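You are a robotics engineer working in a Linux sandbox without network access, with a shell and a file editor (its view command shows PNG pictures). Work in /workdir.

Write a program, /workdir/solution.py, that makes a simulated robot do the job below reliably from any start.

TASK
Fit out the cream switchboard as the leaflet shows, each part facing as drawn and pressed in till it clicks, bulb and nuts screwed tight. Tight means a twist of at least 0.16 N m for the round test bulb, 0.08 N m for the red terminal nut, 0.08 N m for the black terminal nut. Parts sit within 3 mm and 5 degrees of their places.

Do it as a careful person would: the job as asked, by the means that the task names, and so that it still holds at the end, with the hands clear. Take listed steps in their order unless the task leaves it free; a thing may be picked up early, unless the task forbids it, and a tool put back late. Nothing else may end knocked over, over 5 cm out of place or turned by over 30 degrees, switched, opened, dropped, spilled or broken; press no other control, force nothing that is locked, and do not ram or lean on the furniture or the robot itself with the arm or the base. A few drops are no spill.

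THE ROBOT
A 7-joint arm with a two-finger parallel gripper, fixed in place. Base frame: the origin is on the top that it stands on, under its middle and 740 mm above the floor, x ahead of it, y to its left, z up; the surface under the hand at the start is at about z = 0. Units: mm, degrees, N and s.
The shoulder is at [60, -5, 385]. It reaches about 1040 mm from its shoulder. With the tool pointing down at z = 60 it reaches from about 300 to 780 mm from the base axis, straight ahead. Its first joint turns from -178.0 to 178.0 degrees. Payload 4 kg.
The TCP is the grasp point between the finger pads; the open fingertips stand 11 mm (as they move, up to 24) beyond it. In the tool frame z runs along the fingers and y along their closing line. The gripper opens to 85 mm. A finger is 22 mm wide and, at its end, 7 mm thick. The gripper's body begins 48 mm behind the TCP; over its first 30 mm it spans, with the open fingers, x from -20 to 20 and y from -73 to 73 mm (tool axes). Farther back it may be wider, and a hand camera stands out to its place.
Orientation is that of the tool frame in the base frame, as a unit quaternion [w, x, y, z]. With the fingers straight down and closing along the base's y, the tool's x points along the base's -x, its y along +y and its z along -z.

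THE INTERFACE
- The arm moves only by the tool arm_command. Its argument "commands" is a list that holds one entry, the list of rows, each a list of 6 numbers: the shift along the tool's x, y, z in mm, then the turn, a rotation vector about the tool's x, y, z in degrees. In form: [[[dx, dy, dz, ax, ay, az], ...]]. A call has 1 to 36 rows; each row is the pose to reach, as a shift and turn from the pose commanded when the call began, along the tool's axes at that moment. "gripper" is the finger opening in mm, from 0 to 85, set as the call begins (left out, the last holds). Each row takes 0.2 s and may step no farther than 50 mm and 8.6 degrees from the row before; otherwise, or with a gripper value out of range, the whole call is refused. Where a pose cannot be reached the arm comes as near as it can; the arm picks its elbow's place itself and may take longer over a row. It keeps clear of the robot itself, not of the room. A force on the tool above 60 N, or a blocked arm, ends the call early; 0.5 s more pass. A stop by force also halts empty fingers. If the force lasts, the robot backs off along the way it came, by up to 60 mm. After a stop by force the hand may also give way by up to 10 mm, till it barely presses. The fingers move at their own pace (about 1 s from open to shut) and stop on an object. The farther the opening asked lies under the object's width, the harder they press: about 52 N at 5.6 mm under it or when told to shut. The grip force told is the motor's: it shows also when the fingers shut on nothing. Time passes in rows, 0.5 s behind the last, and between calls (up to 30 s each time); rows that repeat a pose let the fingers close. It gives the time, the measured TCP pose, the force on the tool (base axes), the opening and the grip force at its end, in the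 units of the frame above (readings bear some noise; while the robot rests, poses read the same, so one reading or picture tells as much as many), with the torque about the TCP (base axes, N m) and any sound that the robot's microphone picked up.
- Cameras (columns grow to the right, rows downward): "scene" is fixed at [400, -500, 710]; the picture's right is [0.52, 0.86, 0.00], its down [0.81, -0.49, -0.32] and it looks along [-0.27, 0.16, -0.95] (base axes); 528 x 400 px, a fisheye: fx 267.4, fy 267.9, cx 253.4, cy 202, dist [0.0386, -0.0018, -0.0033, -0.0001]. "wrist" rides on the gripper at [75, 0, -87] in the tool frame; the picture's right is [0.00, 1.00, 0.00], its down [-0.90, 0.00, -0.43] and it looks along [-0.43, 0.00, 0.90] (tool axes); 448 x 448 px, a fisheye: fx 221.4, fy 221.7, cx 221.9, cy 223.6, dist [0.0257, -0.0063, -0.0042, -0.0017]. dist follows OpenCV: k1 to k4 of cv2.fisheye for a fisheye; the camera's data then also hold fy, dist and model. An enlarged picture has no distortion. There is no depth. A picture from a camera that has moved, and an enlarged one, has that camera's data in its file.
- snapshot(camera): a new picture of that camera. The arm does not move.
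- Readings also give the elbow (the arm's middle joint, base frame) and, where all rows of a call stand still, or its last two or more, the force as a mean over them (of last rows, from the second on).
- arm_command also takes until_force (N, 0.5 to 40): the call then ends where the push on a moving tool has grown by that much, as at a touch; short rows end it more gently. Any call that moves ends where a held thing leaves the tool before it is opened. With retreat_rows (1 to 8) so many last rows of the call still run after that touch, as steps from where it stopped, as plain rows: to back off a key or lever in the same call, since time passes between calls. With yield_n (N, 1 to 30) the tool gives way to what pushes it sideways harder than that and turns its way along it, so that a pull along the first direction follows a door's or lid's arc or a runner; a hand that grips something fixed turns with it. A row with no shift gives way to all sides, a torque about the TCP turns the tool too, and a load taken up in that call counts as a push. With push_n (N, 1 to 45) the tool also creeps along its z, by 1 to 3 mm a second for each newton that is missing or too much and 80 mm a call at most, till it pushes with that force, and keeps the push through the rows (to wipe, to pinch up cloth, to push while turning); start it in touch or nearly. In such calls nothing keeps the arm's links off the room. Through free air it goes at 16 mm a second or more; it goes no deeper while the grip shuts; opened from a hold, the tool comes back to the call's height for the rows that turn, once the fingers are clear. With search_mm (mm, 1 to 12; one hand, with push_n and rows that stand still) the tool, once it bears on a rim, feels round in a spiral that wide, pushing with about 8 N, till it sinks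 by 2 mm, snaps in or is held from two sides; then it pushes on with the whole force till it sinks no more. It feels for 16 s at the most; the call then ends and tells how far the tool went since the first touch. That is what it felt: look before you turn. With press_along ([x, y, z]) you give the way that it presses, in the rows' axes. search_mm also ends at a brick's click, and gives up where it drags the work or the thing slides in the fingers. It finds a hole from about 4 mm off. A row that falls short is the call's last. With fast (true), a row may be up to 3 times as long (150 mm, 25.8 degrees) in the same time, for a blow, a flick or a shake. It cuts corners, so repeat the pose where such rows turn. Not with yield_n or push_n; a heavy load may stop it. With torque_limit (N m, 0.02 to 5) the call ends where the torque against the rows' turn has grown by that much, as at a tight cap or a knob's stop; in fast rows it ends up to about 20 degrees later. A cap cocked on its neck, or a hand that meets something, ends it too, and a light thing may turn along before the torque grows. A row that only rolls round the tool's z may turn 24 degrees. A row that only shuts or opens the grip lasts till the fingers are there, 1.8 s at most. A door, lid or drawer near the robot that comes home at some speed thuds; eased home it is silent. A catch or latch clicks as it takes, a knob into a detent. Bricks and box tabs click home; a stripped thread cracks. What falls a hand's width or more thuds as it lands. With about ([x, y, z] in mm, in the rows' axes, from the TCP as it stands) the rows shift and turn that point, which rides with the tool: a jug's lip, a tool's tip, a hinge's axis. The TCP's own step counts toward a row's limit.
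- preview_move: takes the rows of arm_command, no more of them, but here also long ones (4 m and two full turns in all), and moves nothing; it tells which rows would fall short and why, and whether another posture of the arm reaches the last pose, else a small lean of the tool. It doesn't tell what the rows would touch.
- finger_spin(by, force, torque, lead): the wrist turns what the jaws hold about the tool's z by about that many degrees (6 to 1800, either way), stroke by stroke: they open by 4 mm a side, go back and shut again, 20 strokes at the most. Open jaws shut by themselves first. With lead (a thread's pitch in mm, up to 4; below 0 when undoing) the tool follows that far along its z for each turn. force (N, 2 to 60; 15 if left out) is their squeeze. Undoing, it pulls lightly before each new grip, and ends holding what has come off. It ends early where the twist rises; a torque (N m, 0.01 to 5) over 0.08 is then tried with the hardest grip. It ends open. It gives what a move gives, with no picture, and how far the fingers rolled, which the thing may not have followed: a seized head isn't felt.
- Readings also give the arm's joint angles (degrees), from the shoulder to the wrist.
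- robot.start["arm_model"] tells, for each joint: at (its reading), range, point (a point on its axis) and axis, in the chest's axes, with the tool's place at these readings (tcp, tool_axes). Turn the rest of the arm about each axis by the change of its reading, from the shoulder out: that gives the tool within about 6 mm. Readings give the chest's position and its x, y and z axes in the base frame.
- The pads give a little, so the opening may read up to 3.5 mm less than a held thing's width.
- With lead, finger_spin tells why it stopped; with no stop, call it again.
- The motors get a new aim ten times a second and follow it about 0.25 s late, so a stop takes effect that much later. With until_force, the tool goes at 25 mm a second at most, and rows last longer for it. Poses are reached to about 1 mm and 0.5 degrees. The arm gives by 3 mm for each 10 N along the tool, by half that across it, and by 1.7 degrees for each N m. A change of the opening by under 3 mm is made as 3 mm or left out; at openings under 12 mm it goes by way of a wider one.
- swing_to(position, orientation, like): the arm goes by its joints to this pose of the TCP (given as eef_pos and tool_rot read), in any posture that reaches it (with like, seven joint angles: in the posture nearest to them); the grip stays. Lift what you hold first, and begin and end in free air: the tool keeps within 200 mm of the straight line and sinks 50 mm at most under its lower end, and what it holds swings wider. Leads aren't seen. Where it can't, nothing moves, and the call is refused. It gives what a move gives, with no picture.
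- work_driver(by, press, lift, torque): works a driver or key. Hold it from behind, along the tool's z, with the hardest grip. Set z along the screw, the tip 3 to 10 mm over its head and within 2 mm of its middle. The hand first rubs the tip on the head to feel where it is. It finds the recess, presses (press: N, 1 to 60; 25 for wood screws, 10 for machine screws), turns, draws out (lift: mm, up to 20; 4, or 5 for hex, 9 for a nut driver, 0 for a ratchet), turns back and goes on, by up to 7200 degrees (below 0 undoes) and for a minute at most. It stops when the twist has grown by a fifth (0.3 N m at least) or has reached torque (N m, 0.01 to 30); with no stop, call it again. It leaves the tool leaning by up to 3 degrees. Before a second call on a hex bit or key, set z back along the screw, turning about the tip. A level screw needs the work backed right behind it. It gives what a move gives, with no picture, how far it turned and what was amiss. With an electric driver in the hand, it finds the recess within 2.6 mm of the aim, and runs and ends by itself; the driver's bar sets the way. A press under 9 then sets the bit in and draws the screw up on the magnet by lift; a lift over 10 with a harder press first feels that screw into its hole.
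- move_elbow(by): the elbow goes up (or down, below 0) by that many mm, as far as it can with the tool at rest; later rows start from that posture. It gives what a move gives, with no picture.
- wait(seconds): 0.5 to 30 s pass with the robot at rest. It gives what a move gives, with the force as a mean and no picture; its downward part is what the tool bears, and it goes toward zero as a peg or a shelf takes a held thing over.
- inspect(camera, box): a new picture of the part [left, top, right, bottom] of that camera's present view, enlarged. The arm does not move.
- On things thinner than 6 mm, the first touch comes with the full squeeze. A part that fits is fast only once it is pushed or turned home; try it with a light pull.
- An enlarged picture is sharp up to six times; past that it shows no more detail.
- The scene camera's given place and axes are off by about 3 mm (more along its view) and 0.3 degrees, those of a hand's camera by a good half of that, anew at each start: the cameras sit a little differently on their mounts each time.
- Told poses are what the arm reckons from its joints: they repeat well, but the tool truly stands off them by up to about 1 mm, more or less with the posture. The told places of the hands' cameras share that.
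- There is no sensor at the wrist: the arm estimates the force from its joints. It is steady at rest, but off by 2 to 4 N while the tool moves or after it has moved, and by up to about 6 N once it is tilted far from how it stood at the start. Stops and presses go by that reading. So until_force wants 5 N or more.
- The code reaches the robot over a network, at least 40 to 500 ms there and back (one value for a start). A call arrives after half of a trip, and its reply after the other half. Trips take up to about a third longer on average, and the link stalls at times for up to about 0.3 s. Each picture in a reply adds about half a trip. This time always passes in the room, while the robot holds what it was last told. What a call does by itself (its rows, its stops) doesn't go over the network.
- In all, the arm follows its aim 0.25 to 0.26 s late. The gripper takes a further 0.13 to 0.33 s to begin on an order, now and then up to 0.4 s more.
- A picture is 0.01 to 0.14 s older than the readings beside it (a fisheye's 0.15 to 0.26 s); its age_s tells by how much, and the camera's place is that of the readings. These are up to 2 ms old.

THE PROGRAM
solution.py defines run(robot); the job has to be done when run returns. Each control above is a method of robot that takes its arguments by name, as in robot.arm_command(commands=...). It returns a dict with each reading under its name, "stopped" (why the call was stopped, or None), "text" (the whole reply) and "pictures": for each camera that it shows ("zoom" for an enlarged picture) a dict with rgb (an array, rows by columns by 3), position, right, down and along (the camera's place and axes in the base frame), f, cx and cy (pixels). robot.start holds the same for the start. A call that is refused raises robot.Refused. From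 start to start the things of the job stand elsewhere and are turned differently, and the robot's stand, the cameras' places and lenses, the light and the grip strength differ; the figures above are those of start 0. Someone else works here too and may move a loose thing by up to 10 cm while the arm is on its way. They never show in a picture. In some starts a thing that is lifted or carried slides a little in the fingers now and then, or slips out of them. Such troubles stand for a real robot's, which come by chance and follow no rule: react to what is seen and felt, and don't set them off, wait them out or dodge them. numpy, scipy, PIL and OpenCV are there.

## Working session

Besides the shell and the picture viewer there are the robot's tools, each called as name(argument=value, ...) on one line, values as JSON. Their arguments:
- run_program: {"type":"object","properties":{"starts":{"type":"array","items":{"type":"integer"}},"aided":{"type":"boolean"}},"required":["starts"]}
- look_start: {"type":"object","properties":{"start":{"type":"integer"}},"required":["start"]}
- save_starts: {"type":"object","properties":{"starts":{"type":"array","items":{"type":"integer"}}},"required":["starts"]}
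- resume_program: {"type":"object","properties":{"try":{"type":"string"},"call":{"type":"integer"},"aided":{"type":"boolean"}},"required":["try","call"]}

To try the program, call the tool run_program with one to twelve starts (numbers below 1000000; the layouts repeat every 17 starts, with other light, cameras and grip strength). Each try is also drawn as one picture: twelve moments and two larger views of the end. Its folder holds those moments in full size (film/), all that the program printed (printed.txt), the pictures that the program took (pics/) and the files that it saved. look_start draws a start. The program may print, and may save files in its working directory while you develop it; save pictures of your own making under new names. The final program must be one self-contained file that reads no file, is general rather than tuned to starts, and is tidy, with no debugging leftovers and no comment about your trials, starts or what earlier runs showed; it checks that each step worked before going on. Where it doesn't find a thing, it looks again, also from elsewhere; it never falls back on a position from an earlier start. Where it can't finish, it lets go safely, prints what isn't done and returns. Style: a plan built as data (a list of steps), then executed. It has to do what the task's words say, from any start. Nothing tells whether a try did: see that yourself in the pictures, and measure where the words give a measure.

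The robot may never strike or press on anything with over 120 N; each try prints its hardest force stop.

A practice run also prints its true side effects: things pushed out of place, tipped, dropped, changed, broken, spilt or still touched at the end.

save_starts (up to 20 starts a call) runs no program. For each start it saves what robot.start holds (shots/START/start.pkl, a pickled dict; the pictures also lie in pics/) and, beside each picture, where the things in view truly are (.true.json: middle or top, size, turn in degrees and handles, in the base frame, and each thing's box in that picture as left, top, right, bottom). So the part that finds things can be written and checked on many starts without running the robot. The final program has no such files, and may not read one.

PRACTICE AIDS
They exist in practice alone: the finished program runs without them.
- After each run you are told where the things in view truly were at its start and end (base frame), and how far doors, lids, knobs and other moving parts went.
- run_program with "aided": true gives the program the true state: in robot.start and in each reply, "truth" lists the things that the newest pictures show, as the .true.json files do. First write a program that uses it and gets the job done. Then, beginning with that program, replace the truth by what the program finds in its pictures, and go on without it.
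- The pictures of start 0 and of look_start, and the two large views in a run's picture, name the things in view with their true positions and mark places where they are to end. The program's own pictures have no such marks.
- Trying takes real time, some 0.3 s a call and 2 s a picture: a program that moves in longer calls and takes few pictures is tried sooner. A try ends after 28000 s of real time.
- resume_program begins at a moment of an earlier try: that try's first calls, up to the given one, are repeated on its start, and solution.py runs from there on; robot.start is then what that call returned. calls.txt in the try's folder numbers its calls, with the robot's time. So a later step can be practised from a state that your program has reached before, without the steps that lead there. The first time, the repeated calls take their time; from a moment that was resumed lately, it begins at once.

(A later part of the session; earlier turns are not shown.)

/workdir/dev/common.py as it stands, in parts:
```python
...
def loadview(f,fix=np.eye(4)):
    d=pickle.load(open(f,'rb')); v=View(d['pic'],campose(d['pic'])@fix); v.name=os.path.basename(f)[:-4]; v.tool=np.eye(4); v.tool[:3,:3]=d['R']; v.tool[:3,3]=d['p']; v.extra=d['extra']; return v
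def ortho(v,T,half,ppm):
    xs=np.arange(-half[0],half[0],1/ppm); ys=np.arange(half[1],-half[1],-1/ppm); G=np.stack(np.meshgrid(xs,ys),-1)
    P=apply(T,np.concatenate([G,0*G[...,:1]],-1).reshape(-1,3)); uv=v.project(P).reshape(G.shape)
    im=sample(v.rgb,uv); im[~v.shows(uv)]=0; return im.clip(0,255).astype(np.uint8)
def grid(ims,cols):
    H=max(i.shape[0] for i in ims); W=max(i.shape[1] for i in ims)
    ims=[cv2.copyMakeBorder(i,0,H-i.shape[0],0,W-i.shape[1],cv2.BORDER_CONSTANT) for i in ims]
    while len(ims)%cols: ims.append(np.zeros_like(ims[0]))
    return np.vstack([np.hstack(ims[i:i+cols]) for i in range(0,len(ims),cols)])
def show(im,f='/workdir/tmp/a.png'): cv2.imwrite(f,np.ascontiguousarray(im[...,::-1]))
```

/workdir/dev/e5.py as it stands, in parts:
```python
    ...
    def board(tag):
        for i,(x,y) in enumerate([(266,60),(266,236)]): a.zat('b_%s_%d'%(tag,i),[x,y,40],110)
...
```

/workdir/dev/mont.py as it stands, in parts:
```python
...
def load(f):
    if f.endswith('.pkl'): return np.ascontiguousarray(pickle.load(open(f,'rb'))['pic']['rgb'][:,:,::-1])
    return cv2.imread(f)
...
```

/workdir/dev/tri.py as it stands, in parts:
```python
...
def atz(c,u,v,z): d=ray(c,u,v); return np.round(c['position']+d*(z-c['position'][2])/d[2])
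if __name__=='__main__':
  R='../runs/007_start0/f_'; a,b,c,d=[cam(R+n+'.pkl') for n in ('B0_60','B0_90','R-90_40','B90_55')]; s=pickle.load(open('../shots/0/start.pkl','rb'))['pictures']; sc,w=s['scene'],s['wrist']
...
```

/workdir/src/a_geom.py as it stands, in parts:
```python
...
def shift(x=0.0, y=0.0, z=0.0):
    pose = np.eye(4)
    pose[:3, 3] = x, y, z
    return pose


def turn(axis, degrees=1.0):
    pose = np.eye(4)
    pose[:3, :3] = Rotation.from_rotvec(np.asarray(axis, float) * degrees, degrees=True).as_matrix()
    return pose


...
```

run_program(starts=[0,9], aided=true)

```text
start 0: the program ran to its end; ended at 53 s after 41 calls; force stops 0; side effects: none; picture: runs/008_start0/film.png
truly, at the start (base frame, mm): red terminal middle [421.0, 619.0, 10.0], turned -23.0 degrees; black terminal middle [517.0, 466.0, 10.0], turned 70.0 degrees; bulb holder middle [127.0, 333.0, 22.0], turned -67.0 degrees; white socket middle [418.0, -5.0, 15.0], turned -150.0 degrees; black socket middle [316.0, -193.0, 15.0], turned -28.0 degrees; fan regulator middle [391.0, -324.0, 19.0], turned -37.0 degrees; main switch middle [433.0, 176.0, 16.0], turned 74.0 degrees; fuse base middle [276.0, 591.0, 14.0], turned -38.0 degrees; pilot lamp middle [440.0, 248.0, 12.0], turned 22.0 degrees; piano switch middle [348.0, -103.0, 12.0], turned -119.0 degrees; piano switch middle [252.0, -111.0, 12.0], turned 29.0 degrees; piano switch middle [170.0, -121.0, 16.0], turned -123.0 degrees; piano switch middle [154.0, -218.0, 12.0], turned 95.0 degrees; fuse carrier middle [201.0, 428.0, 10.0], turned -33.0 degrees; regulator knob middle [414.0, -117.0, 9.0], turned 40.0 degrees; red terminal nut middle [518.0, -183.0, 10.0], turned 167.0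 degrees
truly, at the end (base frame, mm): red terminal middle [421.0, 619.0, 10.0], turned -23.0 degrees; black terminal middle [517.0, 466.0, 10.0], turned 70.0 degrees; bulb holder middle [127.0, 333.0, 22.0], turned -67.0 degrees; white socket middle [418.0, -5.0, 15.0], turned -150.0 degrees; black socket middle [316.0, -193.0, 15.0], turned -28.0 degrees; fan regulator middle [391.0, -324.0, 19.0], turned -37.0 degrees; main switch middle [433.0, 176.0, 16.0], turned 74.0 degrees; fuse base middle [276.0, 591.0, 14.0], turned -38.0 degrees; pilot lamp middle [440.0, 248.0, 12.0], turned 22.0 degrees; piano switch middle [348.0, -103.0, 12.0], turned -119.0 degrees; piano switch middle [252.0, -111.0, 12.0], turned 29.0 degrees; piano switch middle [170.0, -121.0, 16.0], turned -123.0 degrees; piano switch middle [154.0, -218.0, 12.0], turned 95.0 degrees; fuse carrier middle [201.0, 428.0, 10.0], turned -33.0 degrees; regulator knob middle [414.0, -117.0, 9.0], turned 40.0 degrees; red terminal nut middle [518.0, -183.0, 10.0], turned 167.0 degrees
0.91 270 [270. 150.]

start 9: the program ran to its end; ended at 47 s after 41 calls; force stops 0; side effects: none; picture: runs/008_start9/film.png
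truly, at the start (base frame, mm): red terminal middle [438.0, 83.0, 10.0], turned -110.0 degrees; black terminal middle [275.0, 159.0, 10.0], turned -148.0 degrees; bulb holder middle [696.0, -100.0, 22.0], turned -155.0 degrees; white socket middle [327.0, -307.0, 15.0], turned -179.0 degrees; black socket middle [180.0, -317.0, 15.0], turned 97.0 degrees; fan regulator middle [110.0, -433.0, 19.0], turned 179.0 degrees; main switch middle [474.0, 335.0, 16.0], turned 108.0 degrees; fuse base middle [473.0, -91.0, 14.0], turned -123.0 degrees; pilot lamp middle [345.0, 230.0, 12.0], turned -161.0 degrees; piano switch middle [69.0, -150.0, 16.0], turned -145.0 degrees; piano switch middle [61.0, -234.0, 12.0], turned -175.0 degrees; piano switch middle [-88.0, -300.0, 12.0], turned 155.0 degrees; piano switch middle [49.0, -365.0, 12.0], turned 56.0 degrees; fuse carrier middle [449.0, -181.0, 10.0], turned 170.0 degrees; regulator knob middle [335.0, -502.0, 9.0], turned 10.0 degrees; red terminal nut middle [426.0, -250.0, 10.0], turned 94.0 degrees
truly, at the end (base frame, mm): red terminal middle [438.0, 83.0, 10.0], turned -110.0 degrees; black terminal middle [275.0, 159.0, 10.0], turned -148.0 degrees; bulb holder middle [696.0, -100.0, 22.0], turned -155.0 degrees; white socket middle [327.0, -307.0, 15.0], turned -179.0 degrees; black socket middle [180.0, -317.0, 15.0], turned 97.0 degrees; fan regulator middle [110.0, -433.0, 19.0], turned 179.0 degrees; main switch middle [474.0, 335.0, 16.0], turned 108.0 degrees; fuse base middle [473.0, -91.0, 14.0], turned -123.0 degrees; pilot lamp middle [345.0, 230.0, 12.0], turned -161.0 degrees; piano switch middle [69.0, -150.0, 16.0], turned -145.0 degrees; piano switch middle [61.0, -234.0, 12.0], turned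 -175.0 degrees; piano switch middle [-88.0, -300.0, 12.0], turned 155.0 degrees; piano switch middle [49.0, -365.0, 12.0], turned 56.0 degrees; fuse carrier middle [449.0, -181.0, 10.0], turned 170.0 degrees; regulator knob middle [335.0, -502.0, 9.0], turned 10.0 degrees; red terminal nut middle [426.0, -250.0, 10.0], turned 94.0 degrees
0.84 225 [298. -86.]
```

```bash
cd /workdir/dev && cat > mosaic.py <<'EOF'
from common import *
def mosaic(run,ppm=0.7):
    an,c=pickle.load(open(run+'/board.pk','rb')); T=shift(*c,0)@turn(Z,an); vs=[loadview(f) for f in sorted(glob.glob(run+'/t?_?.pkl'))]
    out=None; best=None
    for v in vs:
        im=ortho(v,T,(660,430),ppm); m=(im.sum(2)>0).astype(np.uint8); d=cv2.distanceTransform(m,cv2.DIST_L2,3)
        if out is None: out,best=im,d
        else: k=d>best; out[k]=im[k]; best=np.maximum(best,d)
    return out,vs
if __name__=='__main__':
    ims=[]
    for r in sys.argv[3:]:
        im,vs=mosaic(r,float(sys.argv[2])); cv2.putText(im,r.split('_')[-1],(5,20),0,0.6,(255,255,0),1); ims.append(im)
    print([round(v.f/560,1) for v in vs])
    show(grid(ims,int(sys.argv[1])))
EOF
python3 mosaic.py 2 0.7 ../runs/008_start0 ../runs/008_start9
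```

```text
[1.3, 1.4, 1.1, 1.1, 0.9, 1.1, 0.8, 0.9, 1.2, 1.5, 1.3, 1.5, 1.2, 1.3, 1.2, 1.3, 1.2, 1.1, 1.0, 1.0, 1.4, 1.2, 1.4, 1.2]
```

View /workdir/tmp/a.png

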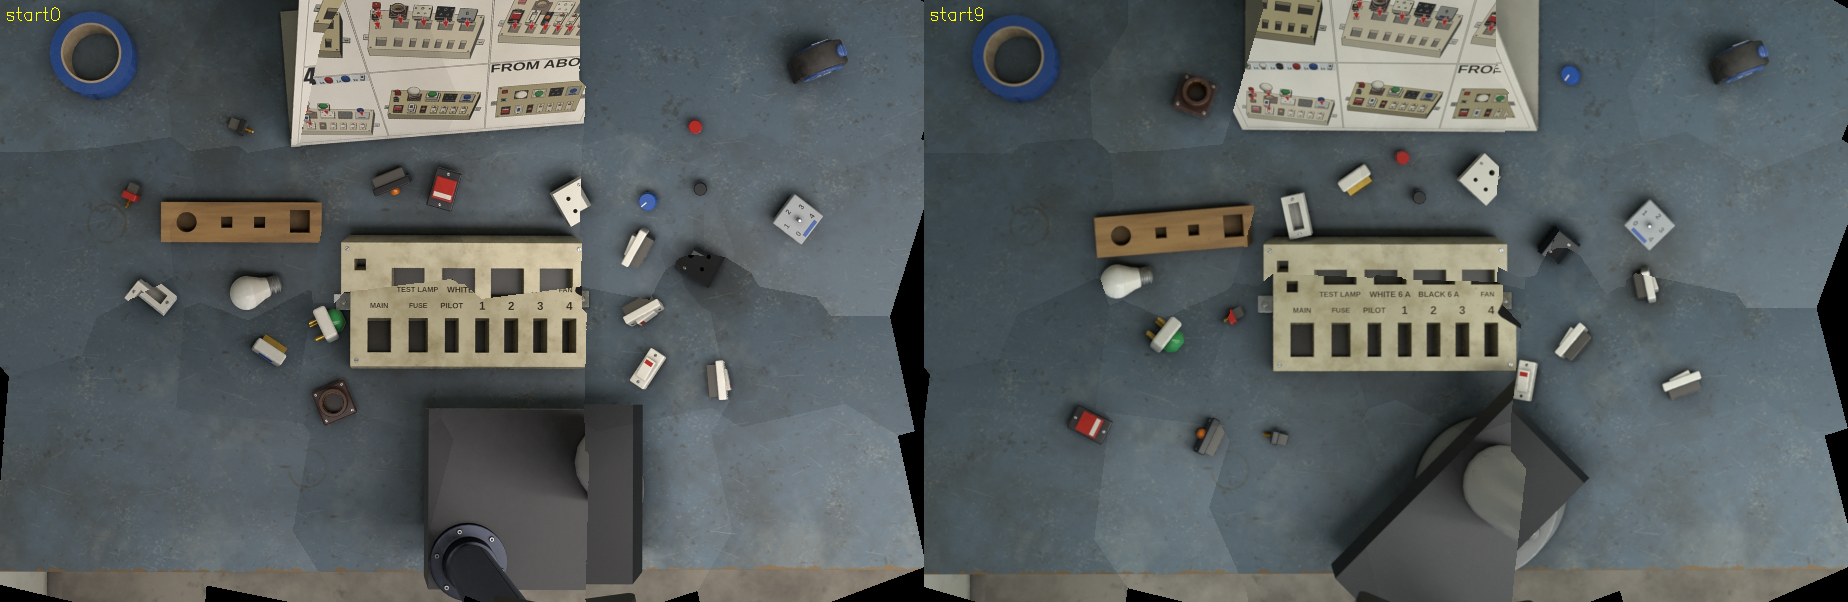

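run_program(starts=[1,2,3,4,5,6,7,8,10,11,12,13], aided=true)

```text
start 1: the program ran to its end; ended at 48 s after 41 calls; force stops 0; side effects: none; picture: runs/009_start1/film.png
truly, at the start (base frame, mm): black terminal middle [541.0, -38.0, 10.0], turned 17.0 degrees; bulb holder middle [668.0, 242.0, 22.0], turned 58.0 degrees; white socket middle [-30.0, -231.0, 15.0], turned 152.0 degrees; black socket middle [93.0, -309.0, 15.0], turned 8.0 degrees; fan regulator middle [185.0, -243.0, 19.0], turned 133.0 degrees; main switch middle [318.0, 241.0, 16.0], turned -27.0 degrees; fuse base middle [595.0, 202.0, 14.0], turned 144.0 degrees; pilot lamp middle [474.0, 307.0, 12.0], turned 166.0 degrees; piano switch middle [275.0, -230.0, 12.0], turned 61.0 degrees; piano switch middle [202.0, -350.0, 12.0], turned -91.0 degrees; piano switch middle [286.0, -476.0, 12.0], turned -142.0 degrees; piano switch middle [315.0, -385.0, 12.0], turned -58.0 degrees; fuse carrier middle [638.0, 351.0, 10.0], turned -37.0 degrees; regulator knob middle [302.0, -307.0, 9.0], turned 63.0 degrees; red terminal nut middle [393.0, -181.0, 10.0], turned -63.0 degrees; black terminal nut middle [525.0, -110.0, 10.0], turned -19.0 degrees
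truly, at the end (base frame, mm): black terminal middle [541.0, -38.0, 10.0], turned 17.0 degrees; bulb holder middle [668.0, 242.0, 22.0], turned 58.0 degrees; white socket middle [-30.0, -231.0, 15.0], turned 152.0 degrees; black socket middle [93.0, -309.0, 15.0], turned 8.0 degrees; fan regulator middle [185.0, -243.0, 19.0], turned 133.0 degrees; main switch middle [318.0, 241.0, 16.0], turned -27.0 degrees; fuse base middle [595.0, 202.0, 14.0], turned 144.0 degrees; pilot lamp middle [474.0, 307.0, 12.0], turned 166.0 degrees; piano switch middle [275.0, -230.0, 12.0], turned 61.0 degrees; piano switch middle [202.0, -350.0, 12.0], turned -91.0 degrees; piano switch middle [286.0, -476.0, 12.0], turned -142.0 degrees; piano switch middle [315.0, -385.0, 12.0], turned -58.0 degrees; fuse carrier middle [638.0, 351.0, 10.0], turned -37.0 degrees; regulator knob middle [302.0, -307.0, 9.0], turned 63.0 degrees; red terminal nut middle [393.0, -181.0, 10.0], turned -63.0 degrees; black terminal nut middle [525.0, -110.0, 10.0], turned -19.0 degrees
0.9 225 [366. -18.]

start 2: the program ran to its end; ended at 49 s after 41 calls; force stops 0; side effects: none; picture: runs/009_start2/film.png
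truly, at the start (base frame, mm): red terminal middle [546.0, -59.0, 10.0], turned 150.0 degrees; black terminal middle [645.0, -23.0, 10.0], turned -129.0 degrees; bulb holder middle [554.0, 222.0, 22.0], turned 85.0 degrees; white socket middle [166.0, -235.0, 15.0], turned -125.0 degrees; black socket middle [144.0, -469.0, 15.0], turned -96.0 degrees; fan regulator middle [49.0, -376.0, 19.0], turned 114.0 degrees; main switch middle [334.0, 157.0, 16.0], turned 156.0 degrees; fuse base middle [510.0, -117.0, 14.0], turned 160.0 degrees; pilot lamp middle [406.0, 356.0, 12.0], turned -112.0 degrees; piano switch middle [-112.0, -249.0, 12.0], turned -166.0 degrees; piano switch middle [-66.0, -335.0, 12.0], turned -90.0 degrees; piano switch middle [390.0, -232.0, 12.0], turned -3.0 degrees; piano switch middle [355.0, -330.0, 12.0], turned 150.0 degrees; fuse carrier middle [594.0, 328.0, 10.0], turned 175.0 degrees; regulator knob middle [306.0, -262.0, 9.0], turned 41.0 degrees; red terminal nut middle [442.0, -144.0, 10.0], turned -179.0 degrees
truly, at the end (base frame, mm): red terminal middle [546.0, -59.0, 10.0], turned 150.0 degrees; bulb holder middle [554.0, 222.0, 22.0], turned 85.0 degrees; white socket middle [166.0, -235.0, 15.0], turned -125.0 degrees; black socket middle [144.0, -469.0, 15.0], turned -96.0 degrees; fan regulator middle [49.0, -376.0, 19.0], turned 114.0 degrees; main switch middle [334.0, 157.0, 16.0], turned 156.0 degrees; fuse base middle [510.0, -117.0, 14.0], turned 160.0 degrees; pilot lamp middle [406.0, 356.0, 12.0], turned -112.0 degrees; piano switch middle [-112.0, -249.0, 12.0], turned -166.0 degrees; piano switch middle [-66.0, -335.0, 12.0], turned -90.0 degrees; piano switch middle [390.0, -232.0, 12.0], turned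 -3.0 degrees; piano switch middle [355.0, -330.0, 12.0], turned 150.0 degrees; regulator knob middle [306.0, -262.0, 9.0], turned 41.0 degrees; red terminal nut middle [442.0, -144.0, 10.0], turned -179.0 degrees; black terminal nut middle [238.0, -224.0, 10.0], turned -31.0 degrees; round test bulb middle [693.0, 258.0, 19.0], turned 73.0 degrees
0.88 225 [334. -50.]

start 3: the program ran to its end; ended at 56 s after 36 calls; force stops 0; side effects: none; picture: runs/009_start3/film.png
truly, at the start (base frame, mm): red terminal middle [413.0, 409.0, 10.0], turned 131.0 degrees; black terminal middle [408.0, 251.0, 10.0], turned -133.0 degrees; bulb holder middle [274.0, 712.0, 22.0], turned 30.0 degrees; white socket middle [499.0, -35.0, 15.0], turned 14.0 degrees; black socket middle [409.0, 20.0, 15.0], turned -94.0 degrees; fan regulator middle [275.0, -184.0, 19.0], turned 2.0 degrees; main switch middle [79.0, 484.0, 16.0], turned -38.0 degrees; fuse base middle [203.0, 487.0, 14.0], turned 25.0 degrees; pilot lamp middle [113.0, 589.0, 12.0], turned -75.0 degrees; piano switch middle [272.0, -44.0, 12.0], turned 6.0 degrees; piano switch middle [450.0, -236.0, 12.0], turned -4.0 degrees; piano switch middle [203.0, 29.0, 12.0], turned -114.0 degrees; piano switch middle [131.0, -250.0, 12.0], turned 41.0 degrees; fuse carrier middle [273.0, 553.0, 10.0], turned -24.0 degrees; regulator knob middle [415.0, 130.0, 9.0], turned -55.0 degrees; red terminal nut middle [352.0, 28.0, 10.0], turned 106.0 degrees
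truly, at the end (base frame, mm): red terminal middle [413.0, 409.0, 10.0], turned 131.0 degrees; black terminal middle [408.0, 251.0, 10.0], turned -133.0 degrees; bulb holder middle [274.0, 712.0, 22.0], turned 30.0 degrees; white socket middle [499.0, -35.0, 15.0], turned 14.0 degrees; black socket middle [409.0, 20.0, 15.0], turned -94.0 degrees; fan regulator middle [275.0, -184.0, 19.0], turned 2.0 degrees; main switch middle [79.0, 484.0, 16.0], turned -38.0 degrees; fuse base middle [203.0, 487.0, 14.0], turned 25.0 degrees; pilot lamp middle [113.0, 589.0, 12.0], turned -75.0 degrees; piano switch middle [272.0, -44.0, 12.0], turned 6.0 degrees; piano switch middle [450.0, -236.0, 12.0], turned -4.0 degrees; piano switch middle [203.0, 29.0, 12.0], turned -114.0 degrees; piano switch middle [131.0, -250.0, 12.0], turned 41.0 degrees; fuse carrier middle [273.0, 553.0, 10.0], turned -24.0 degrees; regulator knob middle [415.0, 130.0, 9.0], turned -55.0 degrees; red terminal nut middle [352.0, 28.0, 10.0], turned 106.0 degrees
0.49 273 [270. 178.]
no 2

start 4: the program ran to its end; ended at 55 s after 36 calls; force stops 0; side effects: none; picture: runs/009_start4/film.png
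truly, at the start (base frame, mm): red terminal middle [69.0, 618.0, 10.0], turned 52.0 degrees; black terminal middle [502.0, 620.0, 10.0], turned -92.0 degrees; bulb holder middle [204.0, 435.0, 22.0], turned -109.0 degrees; white socket middle [409.0, 196.0, 15.0], turned -20.0 degrees; black socket middle [286.0, -331.0, 15.0], turned 67.0 degrees; fan regulator middle [468.0, -41.0, 19.0], turned -3.0 degrees; main switch middle [258.0, 682.0, 16.0], turned -179.0 degrees; fuse base middle [65.0, 412.0, 14.0], turned 91.0 degrees; pilot lamp middle [112.0, 542.0, 12.0], turned -111.0 degrees; piano switch middle [162.0, -29.0, 12.0], turned 31.0 degrees; piano switch middle [394.0, 48.0, 12.0], turned -128.0 degrees; piano switch middle [250.0, -201.0, 12.0], turned 61.0 degrees; piano switch middle [399.0, -108.0, 12.0], turned 14.0 degrees; fuse carrier middle [419.0, 275.0, 10.0], turned 79.0 degrees; regulator knob middle [215.0, -121.0, 9.0], turned 129.0 degrees; red terminal nut middle [270.0, -1.0, 10.0], turned 146.0 degrees
truly, at the end (base frame, mm): red terminal middle [69.0, 618.0, 10.0], turned 52.0 degrees; black terminal middle [502.0, 620.0, 10.0], turned -92.0 degrees; bulb holder middle [204.0, 435.0, 22.0], turned -109.0 degrees; white socket middle [409.0, 196.0, 15.0], turned -20.0 degrees; black socket middle [286.0, -331.0, 15.0], turned 67.0 degrees; fan regulator middle [468.0, -41.0, 19.0], turned -3.0 degrees; main switch middle [258.0, 682.0, 16.0], turned -179.0 degrees; fuse base middle [65.0, 412.0, 14.0], turned 91.0 degrees; pilot lamp middle [112.0, 542.0, 12.0], turned -111.0 degrees; piano switch middle [162.0, -29.0, 12.0], turned 31.0 degrees; piano switch middle [394.0, 48.0, 12.0], turned -128.0 degrees; piano switch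 middle [250.0, -201.0, 12.0], turned 61.0 degrees; piano switch middle [399.0, -108.0, 12.0], turned 14.0 degrees; fuse carrier middle [419.0, 275.0, 10.0], turned 79.0 degrees; regulator knob middle [215.0, -121.0, 9.0], turned 129.0 degrees; red terminal nut middle [270.0, -1.0, 10.0], turned 146.0 degrees
0.91 270 [270. 202.]
no 2

start 5: the program ran to its end; ended at 40 s after 36 calls; force stops 0; side effects: none; picture: runs/009_start5/film.png
truly, at the start (base frame, mm): red terminal middle [115.0, 432.0, 10.0], turned -148.0 degrees; black terminal middle [387.0, 219.0, 10.0], turned 26.0 degrees; bulb holder middle [49.0, 284.0, 22.0], turned -14.0 degrees; white socket middle [402.0, 3.0, 15.0], turned 13.0 degrees; black socket middle [324.0, -83.0, 15.0], turned 86.0 degrees; fan regulator middle [350.0, -210.0, 19.0], turned 80.0 degrees; main switch middle [275.0, 383.0, 16.0], turned 83.0 degrees; fuse base middle [262.0, 482.0, 14.0], turned 26.0 degrees; pilot lamp middle [523.0, 406.0, 12.0], turned -47.0 degrees; piano switch middle [446.0, -213.0, 12.0], turned -163.0 degrees; piano switch middle [168.0, -129.0, 12.0], turned -162.0 degrees; piano switch middle [317.0, -299.0, 12.0], turned 82.0 degrees; piano switch middle [186.0, -298.0, 12.0], turned 159.0 degrees; fuse carrier middle [488.0, 542.0, 10.0], turned 131.0 degrees; regulator knob middle [244.0, -109.0, 9.0], turned 144.0 degrees; red terminal nut middle [459.0, 136.0, 10.0], turned -11.0 degrees
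truly, at the end (base frame, mm): red terminal middle [115.0, 432.0, 10.0], turned -148.0 degrees; black terminal middle [387.0, 219.0, 10.0], turned 26.0 degrees; white socket middle [402.0, 3.0, 15.0], turned 13.0 degrees; black socket middle [324.0, -83.0, 15.0], turned 86.0 degrees; fan regulator middle [350.0, -210.0, 19.0], turned 80.0 degrees; main switch middle [275.0, 383.0, 16.0], turned 83.0 degrees; fuse base middle [262.0, 482.0, 14.0], turned 26.0 degrees; pilot lamp middle [523.0, 406.0, 12.0], turned -47.0 degrees; piano switch middle [446.0, -213.0, 12.0], turned -163.0 degrees; piano switch middle [168.0, -129.0, 12.0], turned -162.0 degrees; piano switch middle [317.0, -299.0, 12.0], turned 82.0 degrees; piano switch middle [186.0, -298.0, 12.0], turned 159.0 degrees; fuse carrier middle [488.0, 542.0, 10.0], turned 131.0 degrees; regulator knob middle [244.0, -109.0, 9.0], turned 144.0 degrees; red terminal nut middle [459.0, 136.0, 10.0], turned -11.0 degrees; black terminal nut middle [422.0, -106.0, 10.0], turned -30.0 degrees
0.9 270 [270. 150.]
no 2

start 6: the program ran to its end; ended at 56 s after 36 calls; force stops 0; side effects: none; picture: runs/009_start6/film.png
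truly, at the start (base frame, mm): red terminal middle [443.0, 588.0, 10.0], turned 85.0 degrees; black terminal middle [429.0, 182.0, 10.0], turned 24.0 degrees; bulb holder middle [506.0, 506.0, 22.0], turned 20.0 degrees; white socket middle [437.0, -13.0, 15.0], turned 166.0 degrees; black socket middle [186.0, -222.0, 15.0], turned -21.0 degrees; fan regulator middle [312.0, -207.0, 19.0], turned 61.0 degrees; main switch middle [420.0, 290.0, 16.0], turned 152.0 degrees; fuse base middle [117.0, 434.0, 14.0], turned -107.0 degrees; pilot lamp middle [180.0, 508.0, 12.0], turned -27.0 degrees; piano switch middle [185.0, -25.0, 12.0], turned -14.0 degrees; piano switch middle [314.0, 62.0, 12.0], turned -68.0 degrees; piano switch middle [548.0, -72.0, 12.0], turned 104.0 degrees; piano switch middle [424.0, -100.0, 12.0], turned 163.0 degrees; fuse carrier middle [51.0, 524.0, 10.0], turned -81.0 degrees; regulator knob middle [261.0, -9.0, 9.0], turned -40.0 degrees; red terminal nut middle [349.0, -15.0, 10.0], turned -124.0 degrees
truly, at the end (base frame, mm): red terminal middle [443.0, 588.0, 10.0], turned 85.0 degrees; black terminal middle [429.0, 182.0, 10.0], turned 24.0 degrees; bulb holder middle [506.0, 506.0, 22.0], turned 20.0 degrees; white socket middle [437.0, -13.0, 15.0], turned 166.0 degrees; black socket middle [186.0, -222.0, 15.0], turned -21.0 degrees; fan regulator middle [312.0, -207.0, 19.0], turned 61.0 degrees; main switch middle [420.0, 290.0, 16.0], turned 152.0 degrees; fuse base middle [117.0, 434.0, 14.0], turned -107.0 degrees; pilot lamp middle [180.0, 508.0, 12.0], turned -27.0 degrees; piano switch middle [185.0, -25.0, 12.0], turned -14.0 degrees; piano switch middle [314.0, 62.0, 12.0], turned -68.0 degrees; piano switch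 middle [548.0, -72.0, 12.0], turned 104.0 degrees; piano switch middle [424.0, -100.0, 12.0], turned 163.0 degrees; fuse carrier middle [51.0, 524.0, 10.0], turned -81.0 degrees; regulator knob middle [261.0, -9.0, 9.0], turned -40.0 degrees; red terminal nut middle [349.0, -15.0, 10.0], turned -124.0 degrees
0.45 273 [270. 178.]
no 2

start 7: the program ran to its end; ended at 53 s after 36 calls; force stops 0; side effects: none; picture: runs/009_start7/film.png
truly, at the start (base frame, mm): red terminal middle [501.0, 420.0, 10.0], turned -117.0 degrees; black terminal middle [127.0, 276.0, 10.0], turned 109.0 degrees; bulb holder middle [392.0, 305.0, 22.0], turned 92.0 degrees; white socket middle [553.0, -125.0, 15.0], turned -9.0 degrees; black socket middle [254.0, -178.0, 15.0], turned 39.0 degrees; fan regulator middle [253.0, -75.0, 19.0], turned -101.0 degrees; main switch middle [216.0, 571.0, 16.0], turned -3.0 degrees; fuse base middle [72.0, 470.0, 14.0], turned 8.0 degrees; pilot lamp middle [289.0, 377.0, 12.0], turned -174.0 degrees; piano switch middle [418.0, 90.0, 12.0], turned 68.0 degrees; piano switch middle [418.0, -55.0, 12.0], turned 56.0 degrees; piano switch middle [69.0, -306.0, 12.0], turned -18.0 degrees; piano switch middle [372.0, -171.0, 12.0], turned -160.0 degrees; fuse carrier middle [242.0, 491.0, 10.0], turned -17.0 degrees; regulator knob middle [405.0, 162.0, 9.0], turned 77.0 degrees; red terminal nut middle [192.0, -284.0, 10.0], turned -85.0 degrees
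truly, at the end (base frame, mm): red terminal middle [501.0, 420.0, 10.0], turned -117.0 degrees; black terminal middle [127.0, 276.0, 10.0], turned 109.0 degrees; bulb holder middle [392.0, 305.0, 22.0], turned 92.0 degrees; white socket middle [553.0, -125.0, 15.0], turned -9.0 degrees; black socket middle [254.0, -178.0, 15.0], turned 39.0 degrees; fan regulator middle [253.0, -75.0, 19.0], turned -101.0 degrees; main switch middle [216.0, 571.0, 16.0], turned -3.0 degrees; fuse base middle [72.0, 470.0, 14.0], turned 8.0 degrees; pilot lamp middle [289.0, 377.0, 12.0], turned -174.0 degrees; piano switch middle [418.0, 90.0, 12.0], turned 68.0 degrees; piano switch middle [418.0, -55.0, 12.0], turned 56.0 degrees; piano switch middle [69.0, -306.0, 12.0], turned -18.0 degrees; piano switch middle [372.0, -171.0, 12.0], turned -160.0 degrees; fuse carrier middle [242.0, 491.0, 10.0], turned -17.0 degrees; regulator knob middle [405.0, 162.0, 9.0], turned 77.0 degrees; red terminal nut middle [192.0, -284.0, 10.0], turned -85.0 degrees
0.92 270 [270. 150.]
no 2

start 8: the program ran to its end; ended at 64 s after 41 calls; force stops 0; side effects: none; picture: runs/009_start8/film.png
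truly, at the start (base frame, mm): red terminal middle [598.0, 184.0, 10.0], turned -122.0 degrees; black terminal middle [649.0, -31.0, 10.0], turned 36.0 degrees; bulb holder middle [448.0, 99.0, 22.0], turned -40.0 degrees; white socket middle [217.0, -383.0, 15.0], turned -35.0 degrees; black socket middle [22.0, -256.0, 15.0], turned -67.0 degrees; fan regulator middle [-75.0, -405.0, 19.0], turned 110.0 degrees; main switch middle [409.0, 192.0, 16.0], turned -44.0 degrees; fuse base middle [746.0, 53.0, 14.0], turned 31.0 degrees; pilot lamp middle [556.0, 227.0, 12.0], turned -80.0 degrees; piano switch middle [137.0, -174.0, 12.0], turned -141.0 degrees; piano switch middle [329.0, -302.0, 12.0], turned -58.0 degrees; piano switch middle [53.0, -158.0, 12.0], turned -42.0 degrees; piano switch middle [168.0, -259.0, 12.0], turned 126.0 degrees; fuse carrier middle [532.0, -100.0, 10.0], turned 45.0 degrees; regulator knob middle [399.0, -229.0, 9.0], turned -144.0 degrees; red terminal nut middle [67.0, -460.0, 10.0], turned -104.0 degrees
truly, at the end (base frame, mm): red terminal middle [598.0, 184.0, 10.0], turned -122.0 degrees; black terminal middle [649.0, -31.0, 10.0], turned 36.0 degrees; bulb holder middle [448.0, 99.0, 22.0], turned -40.0 degrees; white socket middle [217.0, -383.0, 15.0], turned -35.0 degrees; black socket middle [22.0, -256.0, 15.0], turned -67.0 degrees; fan regulator middle [-75.0, -405.0, 19.0], turned 110.0 degrees; main switch middle [409.0, 192.0, 16.0], turned -44.0 degrees; fuse base middle [746.0, 53.0, 14.0], turned 31.0 degrees; pilot lamp middle [556.0, 227.0, 12.0], turned -80.0 degrees; piano switch middle [137.0, -174.0, 12.0], turned -141.0 degrees; piano switch middle [329.0, -302.0, 12.0], turned -58.0 degrees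; piano switch middle [53.0, -158.0, 12.0], turned -42.0 degrees; piano switch middle [168.0, -259.0, 12.0], turned 126.0 degrees; fuse carrier middle [532.0, -100.0, 10.0], turned 45.0 degrees; regulator knob middle [399.0, -229.0, 9.0], turned -144.0 degrees; red terminal nut middle [67.0, -460.0, 10.0], turned -104.0 degrees
0.88 225 [298. -82.]

start 10: the program ran to its end; ended at 43 s after 36 calls; force stops 0; side effects: none; picture: runs/009_start10/film.png
truly, at the start (base frame, mm): red terminal middle [163.0, 497.0, 10.0], turned 176.0 degrees; black terminal middle [211.0, 560.0, 10.0], turned 13.0 degrees; bulb holder middle [198.0, 392.0, 22.0], turned 169.0 degrees; white socket middle [431.0, 71.0, 15.0], turned 107.0 degrees; black socket middle [323.0, -161.0, 15.0], turned 83.0 degrees; fan regulator middle [210.0, -117.0, 19.0], turned 46.0 degrees; main switch middle [257.0, 635.0, 16.0], turned -58.0 degrees; fuse base middle [489.0, 468.0, 14.0], turned 150.0 degrees; pilot lamp middle [451.0, 592.0, 12.0], turned 16.0 degrees; piano switch middle [378.0, -67.0, 12.0], turned -115.0 degrees; piano switch middle [233.0, -287.0, 12.0], turned -12.0 degrees; piano switch middle [332.0, -309.0, 12.0], turned -122.0 degrees; piano switch middle [462.0, -207.0, 12.0], turned 135.0 degrees; fuse carrier middle [102.0, 343.0, 10.0], turned 107.0 degrees; regulator knob middle [430.0, 225.0, 9.0], turned -37.0 degrees; red terminal nut middle [441.0, -62.0, 10.0], turned 143.0 degrees
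truly, at the end (base frame, mm): red terminal middle [163.0, 497.0, 10.0], turned 176.0 degrees; black terminal middle [211.0, 560.0, 10.0], turned 13.0 degrees; bulb holder middle [198.0, 392.0, 22.0], turned 169.0 degrees; white socket middle [431.0, 71.0, 15.0], turned 107.0 degrees; black socket middle [323.0, -161.0, 15.0], turned 83.0 degrees; fan regulator middle [210.0, -117.0, 19.0], turned 46.0 degrees; main switch middle [257.0, 635.0, 16.0], turned -58.0 degrees; fuse base middle [489.0, 468.0, 14.0], turned 150.0 degrees; pilot lamp middle [451.0, 592.0, 12.0], turned 16.0 degrees; piano switch middle [378.0, -67.0, 12.0], turned -115.0 degrees; piano switch middle [233.0, -287.0, 12.0], turned -12.0 degrees; piano switch middle [332.0, -309.0, 12.0], turned -122.0 degrees; piano switch middle [462.0, -207.0, 12.0], turned 135.0 degrees; fuse carrier middle [102.0, 343.0, 10.0], turned 107.0 degrees; regulator knob middle [430.0, 225.0, 9.0], turned -37.0 degrees; red terminal nut middle [441.0, -62.0, 10.0], turned 143.0 degrees
0.92 270 [266. 150.]
no 2

start 11: the program ran to its end; ended at 51 s after 41 calls; force stops 0; side effects: none; picture: runs/009_start11/film.png
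truly, at the start (base frame, mm): red terminal middle [306.0, -245.0, 10.0], turned 51.0 degrees; black terminal middle [338.0, 64.0, 10.0], turned 74.0 degrees; bulb holder middle [406.0, -24.0, 22.0], turned 126.0 degrees; white socket middle [-76.0, -490.0, 15.0], turned 88.0 degrees; black socket middle [72.0, -449.0, 15.0], turned -11.0 degrees; fan regulator middle [-126.0, -332.0, 19.0], turned 115.0 degrees; main switch middle [163.0, 87.0, 16.0], turned -120.0 degrees; fuse base middle [330.0, 151.0, 14.0], turned -49.0 degrees; pilot lamp middle [688.0, 96.0, 12.0], turned -65.0 degrees; piano switch middle [-31.0, -295.0, 12.0], turned 123.0 degrees; piano switch middle [182.0, -398.0, 12.0], turned 160.0 degrees; piano switch middle [-14.0, -425.0, 12.0], turned -26.0 degrees; piano switch middle [42.0, -333.0, 12.0], turned -33.0 degrees; fuse carrier middle [465.0, 47.0, 10.0], turned -102.0 degrees; regulator knob middle [143.0, -592.0, 9.0], turned 49.0 degrees; red terminal nut middle [300.0, -305.0, 10.0], turned 68.0 degrees
truly, at the end (base frame, mm): red terminal middle [306.0, -245.0, 10.0], turned 51.0 degrees; black terminal middle [338.0, 64.0, 10.0], turned 74.0 degrees; bulb holder middle [406.0, -24.0, 22.0], turned 126.0 degrees; white socket middle [-76.0, -490.0, 15.0], turned 88.0 degrees; black socket middle [72.0, -449.0, 15.0], turned -11.0 degrees; fan regulator middle [-126.0, -332.0, 19.0], turned 115.0 degrees; main switch middle [163.0, 87.0, 16.0], turned -120.0 degrees; fuse base middle [330.0, 151.0, 14.0], turned -49.0 degrees; pilot lamp middle [688.0, 96.0, 12.0], turned -65.0 degrees; piano switch middle [-31.0, -295.0, 12.0], turned 123.0 degrees; piano switch middle [182.0, -398.0, 12.0], turned 160.0 degrees;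 piano switch middle [-14.0, -425.0, 12.0], turned -26.0 degrees; piano switch middle [42.0, -333.0, 12.0], turned -33.0 degrees; fuse carrier middle [465.0, 47.0, 10.0], turned -102.0 degrees; regulator knob middle [143.0, -592.0, 9.0], turned 49.0 degrees; red terminal nut middle [300.0, -305.0, 10.0], turned 68.0 degrees
0.4 225 [ 278. -102.]

start 12: the program ran to its end; ended at 70 s after 41 calls; force stops 0; side effects: none; picture: runs/009_start12/film.png
truly, at the start (base frame, mm): red terminal middle [662.0, 206.0, 10.0], turned 13.0 degrees; black terminal middle [587.0, 168.0, 10.0], turned 122.0 degrees; white socket middle [216.0, -297.0, 15.0], turned 152.0 degrees; black socket middle [46.0, -332.0, 15.0], turned -55.0 degrees; fan regulator middle [-15.0, -203.0, 19.0], turned -130.0 degrees; main switch middle [340.0, 292.0, 16.0], turned -61.0 degrees; fuse base middle [601.0, 260.0, 14.0], turned -32.0 degrees; pilot lamp middle [507.0, 237.0, 12.0], turned -14.0 degrees; piano switch middle [154.0, -527.0, 12.0], turned -107.0 degrees; piano switch middle [267.0, -370.0, 12.0], turned -135.0 degrees; piano switch middle [-27.0, -428.0, 12.0], turned 116.0 degrees; piano switch middle [73.0, -234.0, 12.0], turned 92.0 degrees; fuse carrier middle [500.0, 79.0, 10.0], turned -49.0 degrees; regulator knob middle [204.0, -394.0, 9.0], turned 90.0 degrees; red terminal nut middle [151.0, -342.0, 10.0], turned 74.0 degrees; black terminal nut middle [125.0, -392.0, 10.0], turned -166.0 degrees
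truly, at the end (base frame, mm): white socket middle [216.0, -297.0, 15.0], turned 152.0 degrees; black socket middle [46.0, -332.0, 15.0], turned -55.0 degrees; fan regulator middle [-15.0, -203.0, 19.0], turned -130.0 degrees; main switch middle [340.0, 292.0, 16.0], turned -61.0 degrees; fuse base middle [601.0, 260.0, 14.0], turned -32.0 degrees; pilot lamp middle [507.0, 237.0, 12.0], turned -14.0 degrees; piano switch middle [154.0, -527.0, 12.0], turned -107.0 degrees; piano switch middle [267.0, -370.0, 12.0], turned -135.0 degrees; piano switch middle [-27.0, -428.0, 12.0], turned 116.0 degrees; piano switch middle [73.0, -234.0, 12.0], turned 92.0 degrees; fuse carrier middle [500.0, 79.0, 10.0], turned -49.0 degrees; regulator knob middle [204.0, -394.0, 9.0], turned 90.0 degrees; red terminal nut middle [151.0, -342.0, 10.0], turned 74.0 degrees; black terminal nut middle [125.0, -392.0, 10.0], turned -166.0 degrees; round test bulb middle [403.0, 133.0, 19.0], turned 155.0 degrees; green night lamp middle [688.0, -3.0, 20.0], turned 139.0 degrees
0.93 225 [294. -82.]

start 13: the program ran to its end; ended at 63 s after 36 calls; force stops 0; side effects: none; picture: runs/009_start13/film.png
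truly, at the start (base frame, mm): red terminal middle [89.0, 249.0, 10.0], turned 81.0 degrees; black terminal middle [164.0, 570.0, 10.0], turned -80.0 degrees; bulb holder middle [227.0, 497.0, 22.0], turned 130.0 degrees; white socket middle [489.0, -108.0, 15.0], turned -161.0 degrees; black socket middle [414.0, 194.0, 15.0], turned 171.0 degrees; fan regulator middle [159.0, -289.0, 19.0], turned 14.0 degrees; main switch middle [207.0, 652.0, 16.0], turned 40.0 degrees; fuse base middle [142.0, 456.0, 14.0], turned -113.0 degrees; pilot lamp middle [500.0, 608.0, 12.0], turned 41.0 degrees; piano switch middle [211.0, -6.0, 16.0], turned -108.0 degrees; piano switch middle [347.0, -25.0, 12.0], turned 131.0 degrees; piano switch middle [404.0, -180.0, 12.0], turned -19.0 degrees; piano switch middle [270.0, -245.0, 12.0], turned -174.0 degrees; fuse carrier middle [312.0, 479.0, 10.0], turned 89.0 degrees; regulator knob middle [177.0, -211.0, 9.0], turned -110.0 degrees; red terminal nut middle [448.0, 38.0, 10.0], turned -135.0 degrees
truly, at the end (base frame, mm): red terminal middle [89.0, 249.0, 10.0], turned 81.0 degrees; black terminal middle [164.0, 570.0, 10.0], turned -80.0 degrees; bulb holder middle [227.0, 497.0, 22.0], turned 130.0 degrees; white socket middle [489.0, -108.0, 15.0], turned -161.0 degrees; black socket middle [414.0, 194.0, 15.0], turned 171.0 degrees; fan regulator middle [159.0, -289.0, 19.0], turned 14.0 degrees; main switch middle [207.0, 652.0, 16.0], turned 40.0 degrees; fuse base middle [142.0, 456.0, 14.0], turned -113.0 degrees; pilot lamp middle [500.0, 608.0, 12.0], turned 41.0 degrees; piano switch middle [211.0, -6.0, 16.0], turned -108.0 degrees; piano switch middle [347.0, -25.0, 12.0], turned 131.0 degrees; piano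 switch middle [404.0, -180.0, 12.0], turned -19.0 degrees; piano switch middle [270.0, -245.0, 12.0], turned -174.0 degrees; fuse carrier middle [312.0, 479.0, 10.0], turned 89.0 degrees; regulator knob middle [177.0, -211.0, 9.0], turned -110.0 degrees; red terminal nut middle [448.0, 38.0, 10.0], turned -135.0 degrees
0.88 270 [270. 198.]
no 2
```

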